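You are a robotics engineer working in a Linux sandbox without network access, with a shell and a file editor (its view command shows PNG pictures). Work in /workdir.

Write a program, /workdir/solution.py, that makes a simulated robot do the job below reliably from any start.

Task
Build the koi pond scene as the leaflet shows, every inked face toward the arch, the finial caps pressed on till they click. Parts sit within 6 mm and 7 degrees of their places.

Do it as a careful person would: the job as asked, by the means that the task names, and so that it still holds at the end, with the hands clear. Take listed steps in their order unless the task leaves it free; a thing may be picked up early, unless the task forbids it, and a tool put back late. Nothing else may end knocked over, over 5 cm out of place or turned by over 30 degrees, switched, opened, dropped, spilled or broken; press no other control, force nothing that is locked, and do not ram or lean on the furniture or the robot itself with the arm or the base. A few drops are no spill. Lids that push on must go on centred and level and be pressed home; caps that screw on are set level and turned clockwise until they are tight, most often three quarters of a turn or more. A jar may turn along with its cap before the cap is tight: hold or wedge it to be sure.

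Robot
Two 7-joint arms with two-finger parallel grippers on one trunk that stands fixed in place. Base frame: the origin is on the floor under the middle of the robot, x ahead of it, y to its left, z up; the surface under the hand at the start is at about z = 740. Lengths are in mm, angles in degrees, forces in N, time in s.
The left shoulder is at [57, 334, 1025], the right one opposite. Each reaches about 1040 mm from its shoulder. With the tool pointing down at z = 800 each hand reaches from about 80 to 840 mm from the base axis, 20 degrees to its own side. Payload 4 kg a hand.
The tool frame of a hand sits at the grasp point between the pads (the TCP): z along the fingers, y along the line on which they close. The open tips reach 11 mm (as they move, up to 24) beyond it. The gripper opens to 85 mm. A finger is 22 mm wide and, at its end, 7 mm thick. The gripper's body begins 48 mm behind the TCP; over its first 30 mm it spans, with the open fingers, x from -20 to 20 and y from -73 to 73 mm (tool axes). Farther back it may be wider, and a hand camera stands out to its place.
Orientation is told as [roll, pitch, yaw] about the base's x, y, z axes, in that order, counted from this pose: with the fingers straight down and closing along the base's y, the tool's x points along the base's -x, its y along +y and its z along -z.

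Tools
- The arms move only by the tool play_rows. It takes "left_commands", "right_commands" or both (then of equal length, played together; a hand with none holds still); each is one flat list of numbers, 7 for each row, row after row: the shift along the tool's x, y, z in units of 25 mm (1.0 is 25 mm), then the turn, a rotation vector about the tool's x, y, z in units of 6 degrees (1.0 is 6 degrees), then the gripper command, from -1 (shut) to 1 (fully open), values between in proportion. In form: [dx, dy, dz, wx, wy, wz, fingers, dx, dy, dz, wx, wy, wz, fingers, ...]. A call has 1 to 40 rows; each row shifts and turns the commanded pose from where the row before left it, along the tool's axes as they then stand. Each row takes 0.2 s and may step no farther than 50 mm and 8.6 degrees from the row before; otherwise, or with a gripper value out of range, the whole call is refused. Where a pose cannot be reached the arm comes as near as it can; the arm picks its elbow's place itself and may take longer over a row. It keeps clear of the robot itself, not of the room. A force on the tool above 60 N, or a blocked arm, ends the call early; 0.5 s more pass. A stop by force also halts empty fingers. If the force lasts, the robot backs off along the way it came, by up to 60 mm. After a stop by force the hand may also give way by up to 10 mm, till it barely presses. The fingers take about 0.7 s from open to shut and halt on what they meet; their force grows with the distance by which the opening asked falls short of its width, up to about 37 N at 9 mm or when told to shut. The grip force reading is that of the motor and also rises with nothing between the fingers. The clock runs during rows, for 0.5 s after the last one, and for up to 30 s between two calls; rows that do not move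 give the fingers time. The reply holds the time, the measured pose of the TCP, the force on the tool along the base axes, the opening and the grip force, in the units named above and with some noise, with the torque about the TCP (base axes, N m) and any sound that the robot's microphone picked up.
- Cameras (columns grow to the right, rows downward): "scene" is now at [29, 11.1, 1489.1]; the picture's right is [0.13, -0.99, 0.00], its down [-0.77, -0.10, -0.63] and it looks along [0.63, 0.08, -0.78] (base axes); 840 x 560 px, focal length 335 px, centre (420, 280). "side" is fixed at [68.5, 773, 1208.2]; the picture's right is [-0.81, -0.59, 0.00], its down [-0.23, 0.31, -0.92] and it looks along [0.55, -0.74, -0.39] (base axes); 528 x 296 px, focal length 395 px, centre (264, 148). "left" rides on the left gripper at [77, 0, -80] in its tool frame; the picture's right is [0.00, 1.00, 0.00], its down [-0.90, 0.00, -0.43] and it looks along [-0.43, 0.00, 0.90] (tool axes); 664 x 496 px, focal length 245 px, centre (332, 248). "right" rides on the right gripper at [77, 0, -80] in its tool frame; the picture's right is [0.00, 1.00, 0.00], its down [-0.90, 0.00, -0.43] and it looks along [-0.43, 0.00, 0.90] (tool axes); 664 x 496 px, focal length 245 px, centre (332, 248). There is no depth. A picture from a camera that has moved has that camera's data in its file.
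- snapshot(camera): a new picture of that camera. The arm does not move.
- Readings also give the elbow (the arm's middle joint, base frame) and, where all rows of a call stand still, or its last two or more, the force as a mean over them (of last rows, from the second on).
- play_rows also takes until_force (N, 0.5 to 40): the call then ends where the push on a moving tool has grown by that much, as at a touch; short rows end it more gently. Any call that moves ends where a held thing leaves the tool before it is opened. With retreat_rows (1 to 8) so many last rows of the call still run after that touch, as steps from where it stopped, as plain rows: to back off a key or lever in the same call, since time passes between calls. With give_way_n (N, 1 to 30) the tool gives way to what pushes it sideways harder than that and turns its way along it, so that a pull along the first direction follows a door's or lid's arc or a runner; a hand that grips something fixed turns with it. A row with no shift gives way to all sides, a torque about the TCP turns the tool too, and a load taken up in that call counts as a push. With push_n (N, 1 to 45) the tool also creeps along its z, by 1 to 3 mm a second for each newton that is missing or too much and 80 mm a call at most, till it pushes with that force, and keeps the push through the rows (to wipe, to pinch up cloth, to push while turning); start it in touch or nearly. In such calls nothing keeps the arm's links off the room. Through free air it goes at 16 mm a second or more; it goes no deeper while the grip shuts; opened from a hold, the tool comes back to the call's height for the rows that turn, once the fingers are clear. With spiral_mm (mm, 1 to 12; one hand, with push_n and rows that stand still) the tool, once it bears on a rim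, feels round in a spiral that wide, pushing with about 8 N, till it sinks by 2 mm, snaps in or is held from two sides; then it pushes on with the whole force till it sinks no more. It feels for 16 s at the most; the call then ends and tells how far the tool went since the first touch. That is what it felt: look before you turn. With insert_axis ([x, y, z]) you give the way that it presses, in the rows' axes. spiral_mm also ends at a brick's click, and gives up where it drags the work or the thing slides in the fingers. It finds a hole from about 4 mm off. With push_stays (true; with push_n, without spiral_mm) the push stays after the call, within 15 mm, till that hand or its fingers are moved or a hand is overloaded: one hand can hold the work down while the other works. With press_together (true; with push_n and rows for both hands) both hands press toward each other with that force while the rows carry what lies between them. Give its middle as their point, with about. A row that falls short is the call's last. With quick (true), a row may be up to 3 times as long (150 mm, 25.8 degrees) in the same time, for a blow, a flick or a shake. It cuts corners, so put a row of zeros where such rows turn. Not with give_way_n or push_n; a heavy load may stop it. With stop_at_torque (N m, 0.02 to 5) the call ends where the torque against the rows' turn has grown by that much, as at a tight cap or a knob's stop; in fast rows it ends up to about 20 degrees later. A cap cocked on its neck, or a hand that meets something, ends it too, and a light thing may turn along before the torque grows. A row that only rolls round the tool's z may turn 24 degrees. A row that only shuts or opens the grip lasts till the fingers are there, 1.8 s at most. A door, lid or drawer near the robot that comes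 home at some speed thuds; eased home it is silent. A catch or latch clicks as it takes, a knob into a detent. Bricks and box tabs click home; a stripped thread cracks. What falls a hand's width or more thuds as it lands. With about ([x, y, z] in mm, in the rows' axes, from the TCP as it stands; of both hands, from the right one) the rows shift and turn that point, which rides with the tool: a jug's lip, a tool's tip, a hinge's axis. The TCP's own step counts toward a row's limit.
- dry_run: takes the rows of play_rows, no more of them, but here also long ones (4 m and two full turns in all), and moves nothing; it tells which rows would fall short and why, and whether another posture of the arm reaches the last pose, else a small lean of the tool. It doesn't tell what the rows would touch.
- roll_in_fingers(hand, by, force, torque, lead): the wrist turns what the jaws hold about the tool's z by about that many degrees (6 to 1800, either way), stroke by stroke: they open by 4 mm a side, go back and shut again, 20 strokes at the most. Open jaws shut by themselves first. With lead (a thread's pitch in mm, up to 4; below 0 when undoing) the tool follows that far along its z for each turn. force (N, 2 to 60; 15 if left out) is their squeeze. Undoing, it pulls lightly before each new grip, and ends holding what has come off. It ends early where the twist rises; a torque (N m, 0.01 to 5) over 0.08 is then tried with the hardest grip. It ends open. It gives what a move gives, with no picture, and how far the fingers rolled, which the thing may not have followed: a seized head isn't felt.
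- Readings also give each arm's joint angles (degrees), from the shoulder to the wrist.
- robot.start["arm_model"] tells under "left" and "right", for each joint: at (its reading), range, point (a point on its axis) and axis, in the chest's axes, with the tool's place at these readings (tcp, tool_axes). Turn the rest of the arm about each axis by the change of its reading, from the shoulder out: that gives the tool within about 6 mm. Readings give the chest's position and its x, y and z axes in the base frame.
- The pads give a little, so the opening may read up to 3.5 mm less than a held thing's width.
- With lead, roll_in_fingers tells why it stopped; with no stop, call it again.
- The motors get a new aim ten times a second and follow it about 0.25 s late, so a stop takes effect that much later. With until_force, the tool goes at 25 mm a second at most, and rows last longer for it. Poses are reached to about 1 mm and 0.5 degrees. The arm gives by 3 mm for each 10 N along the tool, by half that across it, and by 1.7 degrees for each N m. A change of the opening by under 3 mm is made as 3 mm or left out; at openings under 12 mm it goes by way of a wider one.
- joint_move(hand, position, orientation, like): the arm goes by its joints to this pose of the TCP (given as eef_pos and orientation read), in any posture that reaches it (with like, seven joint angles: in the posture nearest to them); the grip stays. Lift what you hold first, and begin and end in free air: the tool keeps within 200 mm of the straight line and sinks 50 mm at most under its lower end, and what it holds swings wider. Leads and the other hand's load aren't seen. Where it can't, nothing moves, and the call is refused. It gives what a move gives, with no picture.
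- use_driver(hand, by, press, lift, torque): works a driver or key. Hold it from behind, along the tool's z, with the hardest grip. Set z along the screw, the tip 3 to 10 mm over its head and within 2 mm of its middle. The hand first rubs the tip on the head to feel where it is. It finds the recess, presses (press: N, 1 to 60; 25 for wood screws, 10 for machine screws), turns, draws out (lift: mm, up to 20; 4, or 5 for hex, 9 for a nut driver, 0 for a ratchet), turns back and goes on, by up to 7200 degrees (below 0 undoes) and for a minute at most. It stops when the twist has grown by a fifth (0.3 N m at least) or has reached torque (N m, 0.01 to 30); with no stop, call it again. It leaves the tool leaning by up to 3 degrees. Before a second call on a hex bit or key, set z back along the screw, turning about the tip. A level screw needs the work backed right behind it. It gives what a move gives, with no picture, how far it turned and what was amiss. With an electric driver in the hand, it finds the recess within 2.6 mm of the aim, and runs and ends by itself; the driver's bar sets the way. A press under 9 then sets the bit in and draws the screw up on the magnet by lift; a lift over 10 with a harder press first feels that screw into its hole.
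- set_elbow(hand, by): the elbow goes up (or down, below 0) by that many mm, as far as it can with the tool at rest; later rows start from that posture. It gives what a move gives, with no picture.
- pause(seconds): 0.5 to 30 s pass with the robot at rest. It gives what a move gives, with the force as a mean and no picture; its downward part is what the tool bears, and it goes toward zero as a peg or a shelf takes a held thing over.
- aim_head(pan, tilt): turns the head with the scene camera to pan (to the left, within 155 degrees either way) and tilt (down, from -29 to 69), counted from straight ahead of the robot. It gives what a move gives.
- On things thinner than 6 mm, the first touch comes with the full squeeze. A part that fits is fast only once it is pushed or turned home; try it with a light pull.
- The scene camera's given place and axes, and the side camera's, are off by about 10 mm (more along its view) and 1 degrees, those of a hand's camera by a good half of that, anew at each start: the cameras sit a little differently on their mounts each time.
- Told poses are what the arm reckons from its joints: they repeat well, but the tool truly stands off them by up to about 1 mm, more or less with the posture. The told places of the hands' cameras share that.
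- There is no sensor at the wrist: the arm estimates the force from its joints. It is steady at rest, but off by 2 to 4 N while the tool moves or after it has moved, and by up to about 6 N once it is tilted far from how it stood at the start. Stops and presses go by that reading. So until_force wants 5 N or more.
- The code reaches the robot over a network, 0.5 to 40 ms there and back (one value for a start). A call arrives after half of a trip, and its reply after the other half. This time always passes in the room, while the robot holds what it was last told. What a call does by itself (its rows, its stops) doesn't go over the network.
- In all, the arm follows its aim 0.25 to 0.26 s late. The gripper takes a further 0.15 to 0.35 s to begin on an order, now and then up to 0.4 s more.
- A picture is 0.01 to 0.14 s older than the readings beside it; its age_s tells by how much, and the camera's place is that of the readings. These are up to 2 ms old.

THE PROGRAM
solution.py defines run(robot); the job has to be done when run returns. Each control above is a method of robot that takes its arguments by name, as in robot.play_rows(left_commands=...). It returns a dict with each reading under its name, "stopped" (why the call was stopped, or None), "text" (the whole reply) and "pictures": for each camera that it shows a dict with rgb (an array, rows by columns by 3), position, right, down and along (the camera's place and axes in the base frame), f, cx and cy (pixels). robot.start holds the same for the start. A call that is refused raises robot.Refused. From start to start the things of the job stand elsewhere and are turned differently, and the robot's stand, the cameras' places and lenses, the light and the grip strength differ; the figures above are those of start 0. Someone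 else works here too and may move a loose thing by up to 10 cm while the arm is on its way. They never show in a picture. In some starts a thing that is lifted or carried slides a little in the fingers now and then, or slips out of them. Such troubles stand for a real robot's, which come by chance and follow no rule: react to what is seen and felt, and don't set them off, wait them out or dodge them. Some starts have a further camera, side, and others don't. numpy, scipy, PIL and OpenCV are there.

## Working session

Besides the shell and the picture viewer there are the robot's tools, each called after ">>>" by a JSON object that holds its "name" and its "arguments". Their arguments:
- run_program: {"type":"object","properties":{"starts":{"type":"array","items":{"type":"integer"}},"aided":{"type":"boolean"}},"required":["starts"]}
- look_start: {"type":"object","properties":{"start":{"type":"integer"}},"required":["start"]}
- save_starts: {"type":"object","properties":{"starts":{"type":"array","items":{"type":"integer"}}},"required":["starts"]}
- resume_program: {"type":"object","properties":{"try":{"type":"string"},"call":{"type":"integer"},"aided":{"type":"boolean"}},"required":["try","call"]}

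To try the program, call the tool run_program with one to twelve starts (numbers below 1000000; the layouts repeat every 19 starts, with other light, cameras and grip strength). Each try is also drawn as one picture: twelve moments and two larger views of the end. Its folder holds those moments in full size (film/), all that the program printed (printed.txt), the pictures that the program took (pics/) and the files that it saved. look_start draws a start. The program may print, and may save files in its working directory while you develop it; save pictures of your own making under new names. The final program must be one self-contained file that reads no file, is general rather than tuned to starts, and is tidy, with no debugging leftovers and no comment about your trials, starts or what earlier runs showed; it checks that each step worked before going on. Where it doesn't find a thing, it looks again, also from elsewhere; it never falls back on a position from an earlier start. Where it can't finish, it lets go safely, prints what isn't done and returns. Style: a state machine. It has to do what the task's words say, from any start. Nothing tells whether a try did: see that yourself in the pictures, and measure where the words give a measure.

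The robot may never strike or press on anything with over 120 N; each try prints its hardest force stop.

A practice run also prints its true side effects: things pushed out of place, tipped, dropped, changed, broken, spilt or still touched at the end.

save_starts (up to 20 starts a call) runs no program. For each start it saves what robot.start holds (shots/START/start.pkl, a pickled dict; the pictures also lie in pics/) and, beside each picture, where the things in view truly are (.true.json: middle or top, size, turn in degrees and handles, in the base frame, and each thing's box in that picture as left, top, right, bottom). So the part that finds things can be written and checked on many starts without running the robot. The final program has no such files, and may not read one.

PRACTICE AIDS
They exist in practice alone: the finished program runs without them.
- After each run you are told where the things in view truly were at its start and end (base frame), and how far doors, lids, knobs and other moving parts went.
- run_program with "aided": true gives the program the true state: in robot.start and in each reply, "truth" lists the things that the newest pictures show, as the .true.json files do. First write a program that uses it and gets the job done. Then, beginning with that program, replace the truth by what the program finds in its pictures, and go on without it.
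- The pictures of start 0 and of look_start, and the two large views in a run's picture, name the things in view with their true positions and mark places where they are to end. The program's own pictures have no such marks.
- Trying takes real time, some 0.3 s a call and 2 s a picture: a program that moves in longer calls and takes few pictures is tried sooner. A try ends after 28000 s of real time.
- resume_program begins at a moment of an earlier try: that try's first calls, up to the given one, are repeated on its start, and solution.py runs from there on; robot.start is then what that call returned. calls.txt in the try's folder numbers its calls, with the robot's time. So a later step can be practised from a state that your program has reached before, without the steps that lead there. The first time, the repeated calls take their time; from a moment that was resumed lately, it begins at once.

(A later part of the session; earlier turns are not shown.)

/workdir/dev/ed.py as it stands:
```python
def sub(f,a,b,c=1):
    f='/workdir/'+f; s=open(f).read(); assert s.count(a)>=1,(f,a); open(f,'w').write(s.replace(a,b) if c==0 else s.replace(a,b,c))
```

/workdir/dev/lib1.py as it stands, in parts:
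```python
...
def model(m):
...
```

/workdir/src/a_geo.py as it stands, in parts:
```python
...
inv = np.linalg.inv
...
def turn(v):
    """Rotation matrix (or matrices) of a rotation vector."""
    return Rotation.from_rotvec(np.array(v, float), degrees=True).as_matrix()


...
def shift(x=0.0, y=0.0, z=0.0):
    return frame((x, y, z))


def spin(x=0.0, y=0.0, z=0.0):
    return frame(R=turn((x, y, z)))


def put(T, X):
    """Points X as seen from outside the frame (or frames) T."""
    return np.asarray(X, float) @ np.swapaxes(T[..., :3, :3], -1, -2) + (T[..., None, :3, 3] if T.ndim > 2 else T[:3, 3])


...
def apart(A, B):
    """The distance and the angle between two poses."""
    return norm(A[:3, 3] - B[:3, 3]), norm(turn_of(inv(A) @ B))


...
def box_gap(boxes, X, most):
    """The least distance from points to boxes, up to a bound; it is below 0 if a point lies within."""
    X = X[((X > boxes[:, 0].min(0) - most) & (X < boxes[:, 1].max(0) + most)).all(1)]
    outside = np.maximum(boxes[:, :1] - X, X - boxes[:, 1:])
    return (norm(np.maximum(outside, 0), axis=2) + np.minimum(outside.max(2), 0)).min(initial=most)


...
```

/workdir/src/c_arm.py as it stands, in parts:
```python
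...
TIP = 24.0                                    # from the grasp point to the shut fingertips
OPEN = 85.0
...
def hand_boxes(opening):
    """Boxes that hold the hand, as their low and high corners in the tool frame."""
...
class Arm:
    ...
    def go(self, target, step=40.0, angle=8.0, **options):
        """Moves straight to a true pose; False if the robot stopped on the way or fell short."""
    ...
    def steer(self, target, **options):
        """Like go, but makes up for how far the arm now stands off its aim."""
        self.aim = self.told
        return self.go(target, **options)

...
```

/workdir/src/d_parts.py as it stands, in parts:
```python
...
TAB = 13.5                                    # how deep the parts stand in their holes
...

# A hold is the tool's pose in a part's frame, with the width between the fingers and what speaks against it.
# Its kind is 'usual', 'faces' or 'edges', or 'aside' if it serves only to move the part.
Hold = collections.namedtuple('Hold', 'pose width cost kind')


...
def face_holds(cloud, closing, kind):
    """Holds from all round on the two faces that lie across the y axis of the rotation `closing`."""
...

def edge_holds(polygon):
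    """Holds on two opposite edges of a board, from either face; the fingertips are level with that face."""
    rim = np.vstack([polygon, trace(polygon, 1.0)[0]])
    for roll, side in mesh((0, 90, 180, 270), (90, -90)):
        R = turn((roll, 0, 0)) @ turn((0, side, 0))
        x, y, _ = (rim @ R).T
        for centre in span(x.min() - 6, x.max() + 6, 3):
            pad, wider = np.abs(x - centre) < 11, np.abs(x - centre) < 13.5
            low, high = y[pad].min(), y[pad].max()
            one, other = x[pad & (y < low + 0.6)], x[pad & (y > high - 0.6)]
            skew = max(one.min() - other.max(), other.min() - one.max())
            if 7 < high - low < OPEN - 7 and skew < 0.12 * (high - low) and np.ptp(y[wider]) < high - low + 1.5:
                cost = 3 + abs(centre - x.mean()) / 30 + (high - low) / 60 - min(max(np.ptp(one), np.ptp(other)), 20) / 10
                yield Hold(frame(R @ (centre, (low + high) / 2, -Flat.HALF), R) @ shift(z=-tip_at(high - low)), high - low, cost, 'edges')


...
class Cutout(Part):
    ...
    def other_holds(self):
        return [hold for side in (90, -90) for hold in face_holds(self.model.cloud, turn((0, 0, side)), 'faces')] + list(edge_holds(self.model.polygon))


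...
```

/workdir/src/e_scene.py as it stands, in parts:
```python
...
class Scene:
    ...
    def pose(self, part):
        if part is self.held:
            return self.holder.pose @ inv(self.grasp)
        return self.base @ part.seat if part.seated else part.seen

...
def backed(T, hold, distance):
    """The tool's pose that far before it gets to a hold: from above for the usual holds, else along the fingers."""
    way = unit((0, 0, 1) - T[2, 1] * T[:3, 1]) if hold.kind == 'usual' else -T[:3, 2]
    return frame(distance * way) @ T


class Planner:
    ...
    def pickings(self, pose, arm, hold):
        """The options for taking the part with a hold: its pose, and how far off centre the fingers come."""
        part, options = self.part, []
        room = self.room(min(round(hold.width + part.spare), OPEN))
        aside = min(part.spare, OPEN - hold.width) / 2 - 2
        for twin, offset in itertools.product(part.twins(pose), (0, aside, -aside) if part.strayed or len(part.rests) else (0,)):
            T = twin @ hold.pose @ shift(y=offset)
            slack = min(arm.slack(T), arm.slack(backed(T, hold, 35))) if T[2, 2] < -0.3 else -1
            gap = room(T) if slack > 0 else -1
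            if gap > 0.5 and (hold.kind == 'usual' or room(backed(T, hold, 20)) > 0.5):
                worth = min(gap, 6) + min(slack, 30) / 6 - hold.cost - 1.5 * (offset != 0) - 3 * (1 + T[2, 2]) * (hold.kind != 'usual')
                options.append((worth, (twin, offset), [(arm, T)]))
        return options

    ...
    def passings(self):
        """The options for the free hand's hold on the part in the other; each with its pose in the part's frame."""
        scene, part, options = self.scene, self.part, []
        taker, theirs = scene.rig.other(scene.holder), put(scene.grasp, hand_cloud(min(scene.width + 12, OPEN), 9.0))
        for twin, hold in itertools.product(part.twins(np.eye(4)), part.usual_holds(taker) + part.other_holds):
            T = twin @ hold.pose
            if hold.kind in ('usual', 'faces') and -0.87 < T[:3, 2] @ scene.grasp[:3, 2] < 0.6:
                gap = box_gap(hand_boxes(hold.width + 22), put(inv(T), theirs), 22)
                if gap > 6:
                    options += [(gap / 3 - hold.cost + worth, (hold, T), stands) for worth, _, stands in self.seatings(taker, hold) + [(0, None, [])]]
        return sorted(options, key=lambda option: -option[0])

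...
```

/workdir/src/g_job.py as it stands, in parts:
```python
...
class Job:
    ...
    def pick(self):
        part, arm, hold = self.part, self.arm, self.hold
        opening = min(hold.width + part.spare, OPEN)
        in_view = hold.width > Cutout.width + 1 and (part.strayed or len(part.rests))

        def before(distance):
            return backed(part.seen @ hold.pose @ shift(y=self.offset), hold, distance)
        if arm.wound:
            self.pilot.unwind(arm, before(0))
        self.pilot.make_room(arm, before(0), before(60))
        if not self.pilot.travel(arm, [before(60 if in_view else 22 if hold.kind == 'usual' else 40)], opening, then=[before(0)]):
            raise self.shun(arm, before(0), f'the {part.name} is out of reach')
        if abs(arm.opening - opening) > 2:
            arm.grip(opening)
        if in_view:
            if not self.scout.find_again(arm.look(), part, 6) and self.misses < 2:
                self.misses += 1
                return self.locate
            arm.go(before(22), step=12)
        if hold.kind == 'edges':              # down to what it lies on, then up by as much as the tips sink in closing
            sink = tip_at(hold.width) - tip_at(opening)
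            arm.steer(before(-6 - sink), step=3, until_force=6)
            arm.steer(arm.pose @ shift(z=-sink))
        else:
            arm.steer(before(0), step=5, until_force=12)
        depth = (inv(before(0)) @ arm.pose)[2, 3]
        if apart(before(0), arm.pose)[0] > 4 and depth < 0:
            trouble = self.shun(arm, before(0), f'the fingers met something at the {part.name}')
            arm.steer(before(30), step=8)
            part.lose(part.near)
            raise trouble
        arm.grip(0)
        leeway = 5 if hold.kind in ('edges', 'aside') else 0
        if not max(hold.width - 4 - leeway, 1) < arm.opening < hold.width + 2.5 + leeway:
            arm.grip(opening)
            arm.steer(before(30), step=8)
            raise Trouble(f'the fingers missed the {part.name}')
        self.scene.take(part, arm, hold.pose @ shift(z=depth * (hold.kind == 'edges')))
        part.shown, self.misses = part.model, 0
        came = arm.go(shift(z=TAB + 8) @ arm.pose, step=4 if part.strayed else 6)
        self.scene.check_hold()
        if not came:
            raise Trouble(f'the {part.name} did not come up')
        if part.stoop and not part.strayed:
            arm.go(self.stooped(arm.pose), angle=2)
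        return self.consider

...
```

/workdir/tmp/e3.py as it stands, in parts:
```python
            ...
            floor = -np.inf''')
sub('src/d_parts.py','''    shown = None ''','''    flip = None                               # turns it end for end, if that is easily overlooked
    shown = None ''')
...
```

```bash
cd /workdir; for d in runs/*; do echo "== $d: $(grep -c . $d/printed.txt 2>/dev/null) lines; $(grep -h -i 'slipped\|has slid' $d/printed.txt 2>/dev/null | sed 's/.*Trouble: the //; s/ slipped out.*/ OUT/; s/ has slid.*/ SLID/' | tr '\n' ';' | cut -c1-200) | $(grep -h 'Not done\|is built' $d/printed.txt | cut -c1-150)"; done; cat dev/rec.py; cat dev/j9.py; cat dev/mk.py; cat dev/t15.py
```

```text
== runs/002_start0: 33 lines;  | 
== runs/003_start0: 46 lines;  | 
== runs/004_start0: 55 lines;  | 
== runs/005_start0: 57 lines;  | 
== runs/005_start19: 57 lines;  | 
== runs/006_start0: 53 lines;  | 
== runs/007_start0: 130 lines;  | 
== runs/008_start0: 36 lines;  | 
== runs/008_start12: 36 lines;  | 
== runs/008_start17: 36 lines;  | 
== runs/008_start9: 36 lines;  | 
== runs/009_start0: 1 lines;  | 
== runs/010_start0: 1 lines;  | 
== runs/011_start0: 1 lines;  | 
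== runs/012_start0: 1 lines;  | 
== runs/013_start0: 1 lines;  | 
== runs/014_start0: 0 lines;  | 
== runs/015_start0: 14 lines;  | 
== runs/015_start12: 14 lines;  | 
== runs/015_start17: 14 lines;  | 
== runs/015_start9: 14 lines;  | 
== runs/016_start0: 5 lines; the left reed OUT; | 
== runs/016_start1: 7 lines;  | 
== runs/017_start2: 6 lines; NATURAL the left lily OUT; | Not done: left reed, right reed, sky, orange koi, teal wave, yellow koi, red koi, green wave, left lily, right lily, right post, beam, left cap, right
== runs/017_start4: 2 lines;  | Not done: left reed, blue wave, white koi, teal wave, yellow koi, green wave, left lily, pebbles, left post, right post, beam, left cap, right cap
== runs/018_start1: 1 lines;  | Not done: left reed, right reed, sky, blue wave, orange koi, white koi, teal wave, yellow koi, red koi, green wave, left lily, right lily, pebbles
== runs/018_start3: 5 lines;  | Not done: left reed, right reed, sky, blue wave, orange koi, white koi, teal wave, yellow koi, red koi, green wave, left lily, right lily, pebbles, ri
== runs/019_start11: 3 lines;  | Not done: left reed, right reed, sky, blue wave, orange koi, white koi, teal wave, yellow koi, red koi, green wave, left lily, right lily, pebbles
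== runs/019_start15: 2 lines;  | Not done: left reed, right reed, sky, blue wave, orange koi, white koi, teal wave, yellow koi, red koi, green wave, left lily, right lily, pebbles
== runs/019_start3: 5 lines;  | Not done: left reed, right reed, sky, blue wave, orange koi, white koi, teal wave, yellow koi, red koi, green wave, left lily, right lily, pebbles, ri
== runs/020_start22: 12 lines; left reed OUT;left lily OUT; | Not done: green wave
== runs/020_start30: 24 lines; right reed OUT;yellow koi OUT;red koi OUT;left lily OUT; | Not done: right reed, left lily
== runs/021_start0: 9 lines;  | 
== runs/022_start29: 12 lines; left reed OUT;red koi OUT;right cap OUT;right cap OUT; | Not done: right cap
== runs/023_start32: 2 lines;  | The scene is built.
== runs/024_start1: 16 lines; left reed OUT;orange koi OUT;yellow koi OUT;red koi OUT;right lily OUT;left post OUT; | Not done: right post, beam, left cap, right cap
== runs/025_start1: 8 lines; right post SLID; | Not done: right post, beam, left cap, right cap
== runs/026_start8: 36 lines; right reed OUT;blue wave OUT;white koi OUT;teal wave OUT;green wave OUT;left lily OUT;pebbles OUT;right post SLID;beam OUT;left cap OUT;right cap OUT; | Not done: white koi, green wave, left lily, right lily, right cap
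== runs/027_start43: 19 lines;  | Not done: left cap
== runs/028_start52: 7 lines; left reed OUT;green wave OUT;left cap OUT; | The scene is built.
== runs/029_start6: 16 lines; sky OUT;orange koi OUT;yellow koi OUT;green wave OUT;left lily OUT; | Not done: sky, green wave, left lily, right lily, pebbles, left post, right post, beam, left cap, right cap


# ---- development recorder
import pickle as _pk, time as _tm, sys as _sys, traceback as _tb
np.set_printoptions(precision=2, suppress=True, linewidth=200)
class Rec:
    def __init__(s, robot):
        s.r = robot; s.start = robot.start; s.Refused = robot.Refused; s.f = open('log.pkl', 'wb'); s.n = 0; s.t = 0; s.c = 0
        _pk.dump(('start', {}, {k: v for k, v in robot.start.items() if k != 'pictures'}), s.f)
    def __getattr__(s, name):
        def f(**kw):
            s.c += 1
            try: r = getattr(s.r, name)(**kw)
            except s.r.Refused as e:
                _pk.dump((name, kw, str(e)), s.f); raise
            s.t = r.get('time_s', s.t); q = dict(r)
            if name == 'snapshot':
                s.n += 1
                q['pictures'] = {c: {**p, 'rgb': cv2.imencode('.png', np.asarray(p['rgb']))[1]} for c, p in r['pictures'].items()}
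            _pk.dump((name, kw, q), s.f); s.f.flush()
            return r
        return f
_LOG = [None]; _J = [None]; _MATCHES = []; _T0 = _tm.time()
def note(*a):
    r = _J[0].rig.robot
    print('%4d %6.1f' % (r.c, r.t), *a, file=_LOG[0]); _LOG[0].flush()
def rel(T):
    D = inv(_J[0].scene.base) @ T; return np.r_[D[:3, 3], turn_of(D)]
def _hook(cls, name, after=None, before=None):
    f = getattr(cls, name)
    def g(self, *a, **k):
        if before: before(self, *a, **k)
        r = f(self, *a, **k)
        if after: after(self, r, *a, **k)
        return r
    g.__name__ = name; setattr(cls, name, g)
def _m(self, r, views, *a, **k):
    J = _J[0]; n = ([p.name for p in J.scene.parts if self in (p.model, p.shown)] + ['leaflet'])[0].split('left ')[-1]
    _MATCHES.append((J.rig.robot.n, self, views, r[0], r[1], a[-1], n)); note('    match', n, len(views), '%.2f' % r[1], rel(r[0]))
    if len(_MATCHES) > 3 and not _KEEP: del _MATCHES[0]
_KEEP = False
def _look(self, r):
    t = self.rig.tracker; r.n = self.rig.robot.n
    if _SEEKS: _pk.dump(({k: v for k, v in vars(r).items() if k != 'rgb'}, t.base), open('views.pkl', 'ab'))
    note('  look', self.name, '#%d' % r.n, t.support, t.expected, t.x[38:], 'err', put(self.error, self.told[:3, 3]) - self.told[:3, 3], 'q', self.read('joint angles').round().astype(int))
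def _call(self, r, tool, **k):
    t = r['text']; snd = [l for l in t.split('\n') if 'sound' in l.lower() or 'heard' in l.lower() or 'click' in l.lower() or 'thud' in l.lower()]
    h = k.get('hand') or ('left' if 'left_commands' in k else 'right')
    if r['stopped'] or snd or tool in ('joint_move', 'set_elbow') or 'push_n' in k or 'until_force' in k:
        note('   ', tool, h, {a: b for a, b in k.items() if 'commands' not in a and a not in ('position', 'orientation', 'like', 'hand')}, str(r['stopped'])[:90], snd, 'F', r[h + '_wrist_force'], 'op', r[h + '_opening'], 'z', r[h + '_eef_pos'][2], 'q', np.round(r[h + '_joint angles']).astype(int))
def _grip(self, r, w):
    if w < 80: note('    grip', self.name, w, self.opening, self.read('grasp_force'))
def _state(n):
    def b(self, *a):
        x = ''
        if self.scene.held is not None and self.about is not None:
            D = inv(self.seat) @ self.scene.pose(self.part); x = np.r_[D[:3, 3], turn_of(D)]
        if n == 'recover' and not isinstance(a[0], Trouble): _tb.print_exception(a[0], file=_LOG[0]); print('CRASH')
        note(n.upper(), self.part.name if self.part else '', *a, x, 'real %d' % (_tm.time() - _T0))
    _hook(Job, n, before=b)
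def _plan(self, r):
    if r == self.pick: note('  plan', self.arm.name, self.hold.kind, 'w %.1f' % self.hold.width, 'off', self.offset, 'tips', put(self.hold.pose, (0, 0, TIP)), 'z', (self.part.seen @ self.hold.pose)[:3, 2], 'part', rel(self.part.seen))
def _cons(self, r): note('  about', self.about)
def _gauge(self, r, *a, **k):
    J = _J[0]; D = inv(self.scene.grasp @ inv(J.hold.pose)); E = inv(self.scene.base @ J.part.seat) @ self.scene.pose(J.part)
    note('  gauge slide', np.r_[D[:3, 3], turn_of(D)], 'at', np.r_[E[:3, 3], turn_of(E)])
def _route(self, r, arm, goal, *a, **k):
    if r is None: note('    no route', arm.name, rel(goal)[:3] if arm.rig.tracker.placed else '', 'slack %.0f' % arm.slack(goal))
def _seek(self, r, views, *a, **k):
    r = r[0]; J = _J[0]; n = [p.name for p in J.scene.parts if self in (p.model, p.shown)][0].split('left ')[-1]
    _MATCHES.append((J.rig.robot.n, self, views, r[0], r[1], a[-2], n)); note('    seek', n, len(views), '%.2f' % r[1], rel(r[0]), 'low %.1f' % (put(r[0], self.cloud)[:, 2].min() - J.scene.top + 20), 'real %d' % (_tm.time() - _T0))
    if not _KEEP: _pk.dump(dict(views=[dict(vars(v)) for v in views], args=a[:4], part=n, found=r, **_snap(J)), open('seek%d_%d.pkl' % (J.rig.robot.c, len(_MATCHES)), 'wb')) if _SEEKS and len(views) > 1 else None
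_SEEKS = True
_hook(Model, 'match', _m); _hook(Model, 'seek', lambda self, *a: isinstance(self, Finial) or _seek(self, *a)); _hook(Finial, 'seek', _seek); _hook(Arm, 'look', _look); _hook(Rig, 'call', _call); _hook(Arm, 'grip', _grip); _hook(Job, 'plan', _plan); _hook(Job, 'consider', _cons); _hook(Scout, 'gauge', _gauge); _hook(Scout, 'gauge_afresh', _gauge); _hook(Pilot, 'route', _route); _hook(Planner, 'dragging', lambda self, r: r and note('  plan drag', r[0].name, rel(r[1] @ shift(z=TIP))[:3], r[1][:3, 2], r[2][:2, 3])); _hook(Scout, 'follow_base', lambda self, r: note('  FOLLOW', r, self.rig.tracker.x[38:])); _hook(Pilot, 'unroll', lambda self, r, arm, goal: r and note('    unrolled', arm.name))
for _n in 'find_base survey search locate plan pick consider carry align insert release feel recover finish check press press_home present set_down hand_over give_up inspect reorient drag'.split():
    if hasattr(Job, _n): _state(_n)
_PF = 'seen near strayed seated failures tab'.split()
def _snap(self):
    r = self.rig.robot; t = self.tracker; P = self.scene.parts
    return dict(tr={k: v for k, v in vars(t).items() if k != 'hidden'}, parts=[{**{k: getattr(p, k) for k in _PF}, 'plain': p.shown is p.model} for p in P], racks=self.scene.racks, leaflet=self.scene.leaflet,
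             arms=[(a.aim, a.width) for a in self.rig.arms], start={k: v for k, v in r.start.items() if k != 'pictures'}, state={k: v for k, v in self.rig.state.items() if k != 'pictures'},
             index=P.index(self.part) if self.part else None, arm=self.arm and self.arm.name, hold=self.hold and tuple(self.hold), offset=self.offset, about=self.about, held=self.scene.held is not None, sgrasp=self.scene.grasp, swidth=self.scene.width)
def _ckpt(self):
    _pk.dump(_snap(self), open('ck%d.pkl' % self.rig.robot.c, 'wb'))
for _n in 'choose carry align feel consider plan hand_over'.split():
    if hasattr(Job, _n): _hook(Job, _n, before=_ckpt)
RESUME = None
def _load(job, d):
    vars(job.tracker).update(d['tr']); old = any(isinstance(v, tuple) for v in d['racks'].values()); job.scene.racks = {k: v[1] if old else v for k, v in d['racks'].items()}; job.scene.leaflet = d.get('leaflet', job.scene.leaflet)
    for p, f in zip(job.scene.parts, d['parts']):
        vars(p).update({k: f[k] for k in _PF if k in f})
        if f['plain']: p.shown = p.model
        if old: p.tab = put(inv(job.scene.base), p.tab)
    for a, (aim, w) in zip(job.rig.arms, d['arms']): a.aim, a.width = aim, w
    job.part = None if d['index'] is None else job.scene.parts[d['index']]; job.arm = d['arm'] and getattr(job.rig, d['arm']); job.hold, job.offset, job.about = d['hold'] and Hold(*d['hold']), d['offset'], d['about']
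    if d['held']: job.scene.held, job.scene.holder, job.scene.grasp, job.scene.width = job.part, job.arm, d['sgrasp'], d['swidth']
    return job
def _restore(robot):
    import glob
    d = _pk.load(open(glob.glob('/workdir/runs/%s/ck%d.pkl' % RESUME)[0], 'rb'))
    r = Rec(robot); r.start = {**d['start'], **d['state']}; r.c = RESUME[1]; r.f.seek(0); r.f.truncate(); _pk.dump(('start', {}, r.start), r.f)
    return _load(Job(r), d)
def go_on(job, state):
    job.find_base = getattr(job, state); job.run()
def setup(job): pass
def run(robot):
    _LOG[0] = open('notes.txt', 'w'); job = _J[0] = _restore(robot) if RESUME else Job(Rec(robot)); setup(job)
    try: main(job)
    except Exception: _tb.print_exc(file=_LOG[0]); _LOG[0].flush(); print(_tb.format_exc()[-600:])
def main(job): job.run()
# deliberate drops at given places (|y| of the part from the base's middle, rise of the opened hand)
DROP={'sky':[(200,0),(130,35),(60,35)],'orange koi':[(45,35)],'yellow koi':[(20,35)],'green wave':[(40,25)],'left lily':[(30,25)]}; SKIP=range(11,18); MOST_FAILURES=8; BUDGET=42*60
def setup(job):
    call=job.rig.call
    for k in SKIP: job.scene.parts[k].failures=99
    def wrapped(tool,**kw):
        if _tm.time()-_T0>BUDGET: raise SystemExit
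        s=job.scene; key=s.holder and s.holder.name+'_commands'
        if tool=='play_rows' and key in kw and DROP.get(s.held.name) and 'until_force' not in kw:
            rows=np.reshape(kw[key],(-1,7)); n=s.held.name; y,up=DROP[n][0]; T=s.holder.pose
            for k,r in enumerate(rows):
                T=T@twist(np.r_[r[:3]*25,r[3:6]*6])
                if r[6]<-.9 and abs(rel(T@inv(s.grasp))[1])<y and (abs(rel(T@inv(s.grasp))[1]-rel(s.holder.pose@inv(s.grasp))[1])>3):
                    DROP[n].pop(0); w=2*(s.width+7)/85-1; z=[0.]*6; more=rows[k+1:k+5].copy(); more[:,6]=w
                    if up: call(tool,**{key:rows[:k+1].ravel().tolist()+(z+[w])*3+(list(T[2,:3]*up/50)+[0,0,0,w])*2})
                    else: call(tool,**{key:rows[:k+1].ravel().tolist()+more.ravel().tolist()})
                    call(tool,**{key:(z+[-1.])*2}); note('DROPPED',n,rel(T@inv(s.grasp))[:3].round(),'op',s.holder.opening)
                    job.rig.state={**job.rig.state,'stopped':'the held thing left the tool' if s.holder.opening<1 else 'stop'}; return job.rig.state
        return call(tool,**kw)
    job.rig.call=wrapped
def main(job):
    try: job.run()
    except SystemExit: note('BUDGET')
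import sys; sys.path.insert(0,'/workdir/dev')
from logv import source
s=source(sys.argv[1] if len(sys.argv)>1 else None); compile(s,'s','exec'); open('/workdir/solution.py','w').write(s)
from sk import *
for f in sys.argv[1:]:
    job,views,d=load(f); part=job.part; P=job.scout.settle(views,part,d['found'][0]); part.seen=P; part.failures=0; pl=job.planner; t0=time.time()
    O=sorted(pl.takings(P,False),key=lambda o:-o[0]); print(f,part.name,ns['rel'](P).round(),'options',len(O),'holds',len(part.other_holds),'%.1fs'%(time.time()-t0)); seen=set()
    for w,(arm,h,tw,off),st in O:
        k=(h.kind,round(h.width),tuple(put(h.pose,(0,0,tip_at(h.width))).round()//6))
        if k in seen: continue
        seen.add(k); print('   %.1f'%w,arm.name,h.kind,'w %.1f cost %.1f'%(h.width,h.cost),put(h.pose,(0,0,tip_at(h.width))).round(),'z',st[0][1][:3,2].round(2),'room %.1f'%pl.room(min(round(h.width+part.spare),OPEN))(st[0][1]),'ease %.1f'%pl.ease(*st[0]))
        if len(seen)>4: break
```

```bash
cd /workdir; cat dev/fake.py; cat dev/fd.py
```

```text
"""kinematic stand-in: python fake.py start [seed]"""
import sys, pickle, types, time
from logv import *
OFF=[(0,0),(-50,-50),(0,-100),(0,50),(-100,-100),(-50,-100),(0,-100),(0,-100),(-50,0),(50,-50),(50,-100),(-100,0),(-150,-50),(-50,0),(-100,0),(-50,50),(-50,0),(-100,-150),(0,50)]
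RACKPOS={'left reed':(85,-335),'right reed':(85,-175),'sky':(85,255),'blue wave':(25,255),'teal wave':(-35,255),'green wave':(-95,255),'pebbles':(-155,255),'white koi':(10,-165),'yellow koi':(10,-250),'orange koi':(10,-335),'red koi':(-65,-335),'left lily':(-65,-250),'right lily':(-65,-170),'left post':(85,-282),'right post':(85,-228)}
LEAF={3:(173,-192),11:(133,-190),13:(145,-205),15:(135,-252)}
CAPS={3:[(-117,-335,240),(133.8,-243.4,208)],11:[(-120,-250,30),(137,-214,0)],13:[(-120,-250,130),(180,-335,270)],15:[(-120,-250,200),(165,-295,270)]}
def play(s,seed=0,job=None,caps=None,only=None,prep=None):
    ns={}; d='/workdir/tmp/f%d_%d'%(s,seed); os.makedirs(d,exist_ok=True); os.chdir(d)
    exec(compile(source(job).replace("def _ckpt(self):","def _ckpt(self):\n    return"),'sol','exec'),ns); g=types.SimpleNamespace(**ns); rng=np.random.default_rng(seed*100+s)
    put,shift,spin,inv,frame,norm=g.put,g.shift,g.spin,g.inv,g.frame,g.norm
    st=pickle.load(open('/workdir/shots/%d/start.pkl'%s,'rb')); B=shift(615+OFF[s][0],100+OFF[s][1],769)
    body=g.Rig(types.SimpleNamespace(start=st)); kit=g.kit(); T={}
    for p in kit:
        if p.name in RACKPOS: T[p.name]=B@shift(*RACKPOS[p.name],-3)
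    T['beam']=B@shift(-150-10*rng.random(),rng.uniform(-20,20),-20)@spin(z=rng.choice([0,0,-15,20]))
    caps=caps or CAPS.get(s)
    for k,n in enumerate(('left cap','right cap')):
        while True:
            c=caps[k] if caps else (rng.uniform(-180,-95),rng.uniform(-340,-150),rng.uniform(0,360)) if k==0 or rng.random()<.75 else (rng.uniform(130,200),rng.uniform(-320,-215),rng.uniform(0,360))
            T[n]=B@shift(*c[:2],-20 if c[0]<115 else -29)@spin(z=c[2])@(np.eye(4) if c[2]==0 else shift(z=9.7)@frame(R=kit[-1].rests[0])); X=put(inv(B)@T[n],kit[-1].model.cloud)
            if caps or ((X[:,0].max()<-85.5 or X[:,0].min()>115) and (k==0 or norm((T[n]-T['left cap'])[:3,3])>38)): break
    models={p.name:p.model for p in kit}
    class Fake:
        class Refused(Exception): pass
        def __init__(f):
            f.start=st; f.t=0; f.q={a.name:a.read('joint angles') for a in body.arms}; f.T={a.name:a.chain(f.q[a.name])[0] for a in body.arms}; f.op={'left':85.,'right':85.}; f.held={}; f.drop=None; f.floor=-29
            f.start={**st,**f.reply()}
        def reply(f,text='',stopped=None):
            r={'time_s':f.t,'text':text,'stopped':stopped,'chest position':st['chest position'],'chest axes':st['chest axes']}
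            for n in f.q:
                r.update({n+'_eef_pos':f.T[n][:3,3].round(2),n+'_orientation':g.Rotation.from_matrix((f.T[n]@g.DOWN)[:3,:3]).as_euler('xyz',degrees=True),n+'_joint angles':f.q[n],n+'_opening':round(f.op[n],1),n+'_wrist_force':np.zeros(3),n+'_grasp_force':0,n+'_elbow':getattr(body,n).chain(f.q[n])[1][3]})
            return r
        def step(f,n,q,goal):
            a=getattr(body,n); low,high=a.model['range'].T
            for k in range(25):
                tool,points,axes=a.chain(q); miss=np.r_[goal[:3,3]-tool[:3,3],5*g.turn_of(goal@inv(tool))]
                if norm(miss)<.1: return q,True
                J=np.vstack([np.radians(np.cross(axes,tool[:3,3]-points)).T,5*axes.T]); w=np.clip(np.minimum(q-low,high-q)/25,.02,1)
                undo=w[:,None]*J.T@inv(J*w@J.T+.02*np.eye(6)); ease=(np.clip(low+25-q,0,None)-np.clip(q-high+25,0,None))*.1*(k==0); s=undo@miss+ease-undo@J@ease
                q=np.clip(q+s/max(1,np.abs(s).max()/10),low,high)
            return q,norm(miss)<3
        def meets(f,n,q):
            def bones(n,q):
                tool,P,_=getattr(body,n).chain(q); W=put(tool,(0,0,-309)); E=P[3]; return np.vstack([np.linspace(E,W,9),np.linspace(W,put(tool,(0,0,-110)),5)])
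            o='left' if n=='right' else 'right'; return g.cKDTree(bones(o,f.q[o])).query(bones(n,q))[0].min()<112
        def rows(f,kw):
            n='left' if 'left_commands' in kw else 'right'; return n,np.reshape(kw[n+'_commands'],(-1,7))
        def dry_run(f,**kw):
            n,rows=f.rows(kw); q,A=f.q[n],f.T[n]
            if len(rows)>40: raise f.Refused('long')
            for r in rows:
                Z=A@g.twist(np.r_[r[:3]*25,r[3:6]*6]); m=int(max(norm(r[:3])*25/40,norm(r[3:6])*6/8))+1
                for t in np.arange(1,m+1)/m:
                    q,ok=f.step(n,q,g.between(A,Z,t))
                    if not ok or f.meets(n,q): return f.reply('would fall short')
                A=Z
            return f.reply('ok')
        def play_rows(f,until_force=None,**kw):
            n,rows=f.rows(kw); A=f.T[n]; text=''; f.t+=.5
            assert len(rows)<=40 and norm(rows[:,:3],axis=1).max()<=2 and norm(rows[:,3:6],axis=1).max()*6<=8.6
            for r in rows:
                A=A@g.twist(np.r_[r[:3]*25,r[3:6]*6]); f.t+=.2
                if n in f.held and 'cap' in f.held[n][0] and until_force and r[:3]@A[2,:3]<0:
                    P=inv(B)@A@f.held[n][1]
                    if P[2,2]>.99 and 110<P[2,3]<133: 
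                        text='heard: snap' if until_force>15 else ''; return f.reply(text,'force')
                if until_force and n not in f.held and r[:3]@A[2,:3]<0 and put(inv(B)@A,g.mesh(0,(-f.op[n]/2,f.op[n]/2),g.tip_at(f.op[n])))[:,2].min()<f.floor:
                    f.T[n]=shift(z=f.floor-put(inv(B)@A,g.mesh(0,(-f.op[n]/2,f.op[n]/2),g.tip_at(f.op[n])))[:,2].min())@A; return f.reply(text,'force')
                if f.drop and n in f.held and f.drop(f,n): f.held.pop(n); f.op[n]=0; return f.reply(text,'the held thing left the tool')
                q,ok=f.step(n,f.q[n],A); f.q[n]=q; f.T[n]=getattr(body,n).chain(q)[0] if not ok else A
                if not ok: return f.reply('short','short')
                w=(r[6]+1)*42.5
                if n in f.held:
                    T[f.held[n][0]]=f.T[n]@f.held[n][1]
                    if w>f.op[n]:
                        name=f.held.pop(n)[0]; P=inv(B)@T[name]
                        if put(P,models[name].cloud)[:,2].min()<-18: T[name]=shift(z=-20-put(P,models[name].cloud)[:,2].min())@T[name]
                    else: continue
                if w<f.op[n]:
                    for name,m in sorted(models.items(),key=lambda x:norm(put(T[x[0]],x[1].middle)-f.T[n][:3,3])):
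                        X=put(inv(f.T[n])@T[name],m.cloud); X=X[(abs(X[:,0])<11)&(X[:,2]<g.tip_at(w if w>30 else 20)+.5)&(X[:,2]>-14)&(abs(X[:,1])<f.op[n]/2)]
                        if len(X) and np.ptp(X[:,1])>w: w=np.ptp(X[:,1]); f.held[n]=(name,inv(f.T[n])@T[name]); break
                f.op[n]=w
            return f.reply(text)
        def joint_move(f,hand,position,orientation,like):
            goal=frame(position,g.Rotation.from_euler('xyz',orientation,degrees=True).as_matrix())@g.DOWN; q,e=getattr(body,hand).posture(goal,np.array(like))
            if e<0 or f.meets(hand,q): raise f.Refused('no')
            f.q[hand],f.T[hand]=q,goal; f.t+=8
            if hand in f.held: T[f.held[hand][0]]=goal@f.held[hand][1]
            return f.reply()
        def set_elbow(f,hand,by):
            q=f.q[hand]; a=getattr(body,hand); f.t+=3
            for k in range(60):
                tool,P,axes=a.chain(q); J=np.vstack([np.radians(np.cross(axes,tool[:3,3]-P)).T,5*axes.T]); n=np.linalg.svd(J)[2][-1]*3
                dz=a.chain(q+n)[1][3][2]-P[3][2]
                if abs(dz)<.7: break
                q2,ok=f.step(hand,q+n*np.sign(dz),f.T[hand])
                if not ok: break
                q=q2
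            f.q[hand]=q; return f.reply()
        def pause(f,seconds): f.t+=seconds+.5; return f.reply()
        def snapshot(f,camera):
            C=f.T[camera]@g.CAMERA; return {**f.reply(),'pictures':{camera:dict(rgb=np.zeros((496,664,3),np.uint8),position=C[:3,3],right=C[:3,0],down=C[:3,1],along=C[:3,2],f=245.,cx=332,cy=248)}}
    F=Fake()
    def update(self,arm,view):
        self.support=self.expected=100; self.x[38:]=np.r_[B[:3,3],0]
    g.Tracker.update=update; ns['find_base']=lambda v,t:np.r_[B[:3,3],0]
    def seen(model,view,P,hid):
        n=len(model.outline(view,P,hid)[0]); return .8 if n>.3*len(model.contour(put(inv(P),view.eye))[0]) else .1
    def names(model): return [p.name for p in ns['_J'][0].scene.parts if model in (p.model,p.shown)]
    def match(self,views,batches,free,hid):
        C=np.vstack(batches); N=names(self)
        if not N: return (B@shift(*LEAF.get(s,(160,-200)),-29)@spin(y=30),.8)
        d=[norm(C[:,:3,3]-T[n][:3,3],axis=1).min() for n in N]; P=T[N[int(np.argmin(d))]]; return (P,seen(self,views[0],P,hid)) if min(d)<8 else (C[0],0.)
    g.Model.match=match; ns['_hook'](g.Model,'match',ns['_m'])
    def seek(self,views,turns,low,high,free,hid,taken):
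        J=ns['_J'][0]; best=(frame(low),0.)
        for n in names(self):
            X=put(T[n],self.cloud); P=T[n]
            if any(p is not J.part and p.model is self and norm((P-Q)[:3,3])<5 for p,Q in J.scene.known()): continue
            if (X[:,:2].min(0)>low[:2]).all() and (X[:,:2].max(0)<high[:2]).all() and low[2]-(2 if len(views)>1 else 10)<X[:,2].min()<high[2]+2 and np.mean([seen(self,v,P,hid) for v in views])>.44:
                if (len(turns)>100 or abs(turns[:,2]@P[2,:3]).max()>.9): best=(P,.8)
        return [best]
    g.Model.seek=g.Finial.seek=seek; ns['_SEEKS']=False; ns['_hook'](g.Model,'seek',ns['_seek']); ns['_hook'](g.Finial,'seek',ns['_seek']); g.Flat.faced=lambda self,views,pose,hid:pose
    g.Model.refine=lambda self,views,pose,free,hid:pose
    class R:
        def __init__(r,f): r.f=io.BytesIO(); r.start=f.start; r.Refused=f.Refused; r.n=r.c=r.t=0
        def __getattr__(r,name):
            def call(**kw): r.c+=1; x=getattr(F,name)(**kw); r.t=F.t; r.n+=name=='snapshot'; return x
            return call
    ns['Rec']=R
    if only:
        def setup(job):
            for k,p in enumerate(job.scene.parts):
                if k not in only and k<max(only): p.seated=True; T[p.name]=B@p.seat
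                elif k not in only: p.failures=99
            for p in job.scene.parts[:15]: p.tab=put(shift(*RACKPOS[p.name],-3),p.model.cloud[p.model.cloud[:,2]<-1]*(0,1,0))
        ns['setup']=setup
    if prep: prep(ns,T,B,F)
    out=io.StringIO(); t0=time.time()
    with contextlib.redirect_stdout(out): ns['run'](F)
    N=open('notes.txt').read()
    print(s,seed,'t %.0f'%F.t,'real %.0f'%(time.time()-t0),'swings',N.count('joint_move'),'noroute',N.count('no route'),'|',out.getvalue().split('Not done')[0].replace('Trouble: ','').replace('\n',' | ')[:500],[p.name for k,p in enumerate(ns['_J'][0].scene.parts) if not p.seated and (not only or k in only)],flush=True)
    return ns
if __name__=='__main__':
    for s in eval(sys.argv[1]+','): play(s,int(sys.argv[2]) if len(sys.argv)>2 else 0,only=eval(sys.argv[3]) if len(sys.argv)>3 else None)
"""drop recovery in the stand-in: python fd.py cases [layout]"""
from fake import *
ORDER=['left reed','right reed','sky','blue wave','orange koi','white koi','teal wave','yellow koi','red koi','green wave','left lily','right lily','pebbles','left post','right post','beam','left cap','right cap']
FILES=sorted(glob.glob('/workdir/runs/*/drop_*.pkl'),key=lambda f:(f.split('/')[3],ORDER.index(f.split('drop_')[1][:-4].replace('_',' ').rstrip('0123456789'))))
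def one(k,s):
    d=pickle.load(open(FILES[k],'rb')); P=np.linalg.inv(d['base'])@pickle.load(open('/workdir/tmp/g%d.pkl'%k,'rb'))[0]; i=ORDER.index(d['part'])
    def prep(ns,T,B,F):
        def drop(f,n):
            J=ns['_J'][0]
            if J.about is None or ns['norm']((T[d['part']]-B@P)[:2,3])>60 and J.height>45 and not hasattr(f,'n'): f.n=1; return False
            if not hasattr(f,'n'): return False
            f.drop=None; T[d['part']]=B@P; lose=J.part.lose
            J.part.lose=lambda near,c=[0]:(lose(near if c[0] else ns['put'](B@P,J.part.model.middle)+(15,-20,40)),c.__setitem__(0,1)); return True
        F.drop=drop
        setup=ns['setup']
        def setup2(job):
            setup(job)
            for p,(a,b) in zip(job.scene.parts[:i],d['parts']):
                if not b: p.seated=False; p.failures=99; T[p.name]=ns['shift'](z=-999)
        if DROPSET: ns['setup']=setup2
    print(k,d['part'],np.round(P[:3,3]),'nx',P[:3,0].round(2),end=' ')
    play(s,100+k,only=[i],prep=prep)
    N=open('notes.txt').read().split('slipped out')[-1]
    print('      ',' '.join(l.split()[2].lower() if l.split()[2]!='plan' else '('+' '.join(l.split()[3:5])+')' for l in N.split('\n')[1:] if len(l.split())>2 and (l.split()[2].isupper() or l.split()[2]=='plan'))[:400],flush=True)
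DROPSET=True
if __name__=='__main__':
    for k in eval(sys.argv[1]): one(k,int(sys.argv[2]) if len(sys.argv)>2 else 0)
```

```bash
cd /workdir; cp -r src tmp/src_bak_1135; cat dev/ed.py; cd dev; cat > /tmp/e1.py <<'EOF'
from ed import sub
sub('src/d_parts.py', '''# A hold is the tool's pose in a part's frame, with the width between the fingers and what speaks against it.
# Its kind is 'usual', 'faces' or 'edges', or 'aside' if it serves only to move the part.
Hold = collections.namedtuple('Hold', 'pose width cost kind')
''', '''class Hold(collections.namedtuple('Hold', 'pose width cost kind slant', defaults=[0])):
    """The tool's pose in a part's frame, with the width between the fingers and what speaks against it.

    Its kind is 'usual', 'faces' or 'edges', or 'aside' if it serves only to move the part.
    With a slant the fingers come at that angle to a board's faces, and it turns into line with them as it is lifted.
    """

    @functools.cached_property
    def entry(self):
        """The pose at which the fingers shut."""
        return self.pose @ shift(z=TIP - 10) @ spin(x=self.slant) @ shift(z=10 - TIP)

    @property
    def breadth(self):
        """How much room the part then takes between them."""
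        return self.width + 0.35 * abs(self.slant)
''')
sub('src/d_parts.py', '''def edge_holds(polygon):''', '''def slant_holds(holds, cloud):
    """Holds on a board's faces with the fingers aslant, so that one of them gets under an edge that juts out."""
    for hold, slant in itertools.product(holds, (28, -28)):
        hold = hold._replace(slant=slant, cost=hold.cost + 2)
        if box_gap(hand_boxes(hold.breadth + 4), put(inv(hold.entry), cloud), 1) > 0:
            yield hold


def edge_holds(polygon):''')
sub('src/d_parts.py', '''            pad, wider = np.abs(x - centre) < 11, np.abs(x - centre) < 13.5
''', '''            narrower, pad, wider = (np.abs(x - centre) < half for half in (7, 11, 13.5))
''')
sub('src/d_parts.py', '''skew < 0.12 * (high - low) and np.ptp(y[wider]) < high - low + 1.5:''', '''skew < 0.12 * (high - low) and np.ptp(y[wider]) - 1.5 < high - low < np.ptp(y[narrower]) + 1.5:''')
sub('src/d_parts.py', '''        return [hold for side in (90, -90) for hold in face_holds(self.model.cloud, turn((0, 0, side)), 'faces')] + list(edge_holds(self.model.polygon))
''', '''        faces = [hold for side in (90, -90) for hold in face_holds(self.model.cloud, turn((0, 0, side)), 'faces')]
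        return [*faces, *slant_holds(faces, self.model.cloud), *edge_holds(self.model.polygon)]
''')
sub('src/e_scene.py', '''        room = self.room(min(round(hold.width + part.spare), OPEN))
        aside = min(part.spare, OPEN - hold.width) / 2 - 2
''', '''        room = self.room(min(round(hold.breadth + part.spare), OPEN))
        aside = min(part.spare, OPEN - hold.breadth) / 2 - 2
''')
sub('src/e_scene.py', '''            T = twin @ hold.pose @ shift(y=offset)
''', '''            T = twin @ hold.entry @ shift(y=offset)
''')
sub('src/e_scene.py', '''            if hold.kind in ('usual', 'faces') and -0.87''', '''            if hold.kind in ('usual', 'faces') and not hold.slant and -0.87''')
sub('src/g_job.py', '''        opening = min(hold.width + part.spare, OPEN)
        in_view''', '''        opening = min(hold.breadth + part.spare, OPEN)
        in_view''')
sub('src/g_job.py', '''backed(part.seen @ hold.pose @ shift(y=self.offset), hold, distance)''', '''backed(part.seen @ hold.entry @ shift(y=self.offset), hold, distance)''')
sub('src/g_job.py', '''# down to what it lies on, then up by as much as the tips sink in closing''', '''# down to what it lies on, then up by most of what the tips sink in closing''')
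sub('src/g_job.py', '''            arm.steer(arm.pose @ shift(z=-sink))
''', '''            arm.steer(arm.pose @ shift(z=-max(sink - 2, 0)))
''')
sub('src/g_job.py', '''        if apart(before(0), arm.pose)[0] > 4 and depth < 0:''', '''        if apart(before(0), arm.pose)[0] > (9 if hold.kind == 'edges' else 4) and depth < 0:''')
sub('src/g_job.py', '''< arm.opening < hold.width + 2.5 + leeway:''', '''< arm.opening < hold.breadth + 2.5 + leeway:''')
sub('src/g_job.py', '''        part.shown, self.misses = part.model, 0
        came = arm.go(shift(z=TAB + 8) @ arm.pose, step=4 if part.strayed else 6)
''', '''        part.shown, self.misses, rise = part.model, 0, TAB + 8
        if hold.slant:
            self.scene.width = hold.width
            rise += (put(part.seen, part.model.cloud) - put(self.scene.pose(part), part.model.cloud))[:, 2].max()
        came = arm.go(shift(z=rise) @ arm.pose, step=4 if part.strayed else 6)
''')
EOF
PYTHONPATH=.:$PYTHONPATH python /tmp/e1.py; sed -i "s/k=(h.kind,/k=(h.slant,h.kind,/; s/arm.name,h.kind,'w/arm.name,h.kind,h.slant,'w/; s/round(h.width+part.spare)/round(h.breadth+part.spare)/" t15.py; cat sk.py; export OMP_NUM_THREADS=1 OPENBLAS_NUM_THREADS=1; time python t15.py 029_start6/seek229_11.pkl 029_start6/seek536_16.pkl 029_start6/seek597_17.pkl 029_start6/seek1116_25.pkl 029_start6/seek1046_23.pkl 026_start8/seek870_25.pkl 026_start8/seek906_26.pkl
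```

```text
def sub(f,a,b,c=1):
    f='/workdir/'+f; s=open(f).read(); assert s.count(a)>=1,(f,a); open(f,'w').write(s.replace(a,b) if c==0 else s.replace(a,b,c))
from dd import *
from h1 import show
def load(f):
    d=pickle.load(open(glob.glob('/workdir/runs/'+f)[0],'rb')); r=types.SimpleNamespace(start={**d['start'],**d['state']},c=0,t=0,n=0,Refused=KeyError)
    job=ns['_load'](Job(r),d); ns['_J'][0]=job; ns['_LOG'][0]=io.StringIO(); ns['_SEEKS']=False; views=[]
    for w in d.get('views',[]):
        v=View.__new__(View); vars(v).update(w); views.append(v)
    return job,views,d
if __name__=='__main__':
    ims=[]
    for f in sys.argv[1:]:
        job,views,d=load(f); ims+=show(views,job.part.model,d['found'][0],'%s %.2f'%(d['part'],d['found'][1]),size=330)
    save(grid(ims,4),'sk')
def runviews(run):
    P=pics(run); out=[]
    with open(glob.glob('/workdir/runs/%s/views.pkl'%run)[0],'rb') as f:
        while True:
            try: w,B=pickle.load(f)
            except EOFError: break
            v=View.__new__(View); vars(v).update(w); v.rgb=np.float32(P[v.n-1]); v.base=B; out.append(v)
    return out
def plan_view(v,B,z,x0=-220,x1=260,y0=-420,y1=380,s=1.5):
    xs=x1-np.arange(int((x1-x0)*s))/s; ys=y1-np.arange(int((y1-y0)*s))/s
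    im=np.uint8(v.pick(v.project(put(B,mesh(xs,ys,z))).reshape(len(xs),len(ys),2),method=cv2.INTER_CUBIC).clip(0,255))
    for x in range(-400,400,20):
        for y in range(-500,500,20): cv2.circle(im,(int((y1-y)*s),int((x1-x)*s)),2 if x%100==0 and y%100==0 else 1,(255,0,255) if x%100 and y%100 else (0,0,255),-1)
    return im
029_start6/seek229_11.pkl sky [151. 175.  -2.  -1. -87.   1.] options 5 holds 7273 29.4s
   2.5 right faces -28 w 3.0 cost 6.7 [ -0. -38. 104.] z [-0.  0. -1.] room 11.5 ease -1.3
   -1.7 left faces -28 w 3.0 cost 6.7 [ -0. -31. 105.] z [ 0.86 -0.01 -0.51] room 2.9 ease -2.9
029_start6/seek536_16.pkl sky [157. 238.  -2.   1. -90.   1.] options 69 holds 7273 31.2s
   1.4 left faces 28 w 3.0 cost 7.7 [-0. 79.  4.] z [ 0.   -0.71 -0.71] room 0.6 ease -0.6
   1.3 left faces -28 w 3.0 cost 6.6 [ 0. 69.  5.] z [ 0.24 -0.85 -0.47] room 6.3 ease -2.3
   1.3 left faces 28 w 3.0 cost 6.6 [-0. 69.  5.] z [ 0.24 -0.85 -0.47] room 6.3 ease -0.8
   1.1 left faces 28 w 3.0 cost 7.7 [-0. 79. 13.] z [ 0.   -0.71 -0.71] room -1.1 ease -0.6
   0.9 left faces -28 w 3.0 cost 7.0 [ 0. 69. 19.] z [ 0.24 -0.85 -0.47] room 6.3 ease -2.0
029_start6/seek597_17.pkl sky [162. 238.  -1.   0. -90.   0.] options 83 holds 7273 30.8s
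   3.3 left faces 28 w 3.0 cost 9.2 [-0. 85. 20.] z [ 0.   -0.71 -0.71] room 2.5 ease -0.6
   1.3 left faces -28 w 3.0 cost 6.6 [ 0. 69.  5.] z [ 0.23 -0.85 -0.47] room 6.3 ease -2.4
   1.3 left faces 28 w 3.0 cost 6.6 [-0. 69.  5.] z [ 0.23 -0.85 -0.47] room 6.3 ease -0.8
   1.0 left faces -28 w 3.0 cost 6.9 [ 0. 69. 27.] z [ 0.23 -0.85 -0.47] room 6.3 ease -2.0
   1.0 left faces 28 w 3.0 cost 6.9 [-0. 69. 27.] z [ 0.23 -0.85 -0.47] room 6.3 ease -0.8
029_start6/seek1116_25.pkl green wave [-100.   24.   -1.    0. -118.   -0.] options 0 holds 5457 19.1s
029_start6/seek1046_23.pkl green wave [-62.  26.   2.  -0. -90.  -0.] options 100 holds 5457 18.3s
   6.0 left edges 0 w 36.5 cost 4.7 [ 2. 80. 18.] z [-0.  0. -1.] room 5.7 ease -0.4
   5.2 left edges 0 w 36.5 cost 5.5 [ 2. 86. 18.] z [-0.  0. -1.] room 5.7 ease -0.4
   4.4 left edges 0 w 36.5 cost 6.3 [ 2. 92. 18.] z [-0.  0. -1.] room 5.7 ease -0.4
   3.7 left edges 0 w 50.0 cost 2.7 [  1. -26.  11.] z [-0.  0. -1.] room 1.4 ease -0.5
   2.1 left edges 0 w 50.0 cost 4.3 [ 1. 56. 12.] z [ 0. -0. -1.] room 1.5 ease -0.4
026_start8/seek870_25.pkl green wave [-56.   9.   2. 126.  -2. 126.] options 0 holds 5457 20.4s
026_start8/seek906_26.pkl left lily [ -89.   30.    5.    7. -121.   17.] options 144 holds 2294 13.9s
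   6.7 right edges 0 w 16.0 cost 3.8 [  1.   0. -17.] z [ 0.53 -0.   -0.85] room 6.4 ease -2.5
   6.6 right edges 0 w 44.0 cost 3.9 [ 2.  0. 25.] z [ 0.53 -0.   -0.85] room 6.9 ease -2.3
   4.3 right edges 0 w 44.0 cost 4.1 [ 2.  0. 31.] z [ 0.53 -0.   -0.85] room 3.9 ease -2.3
   4.2 right edges 0 w 20.0 cost 3.8 [2. 0. 4.] z [ 0.53 -0.   -0.85] room 3.5 ease -2.4
   4.1 right edges 0 w 59.3 cost 3.2 [ 2. -7. 16.] z [ 0.53 -0.   -0.85] room 4.3 ease -4.8
real	2m44.739s
user	2m37.839s
sys	0m6.674s
```

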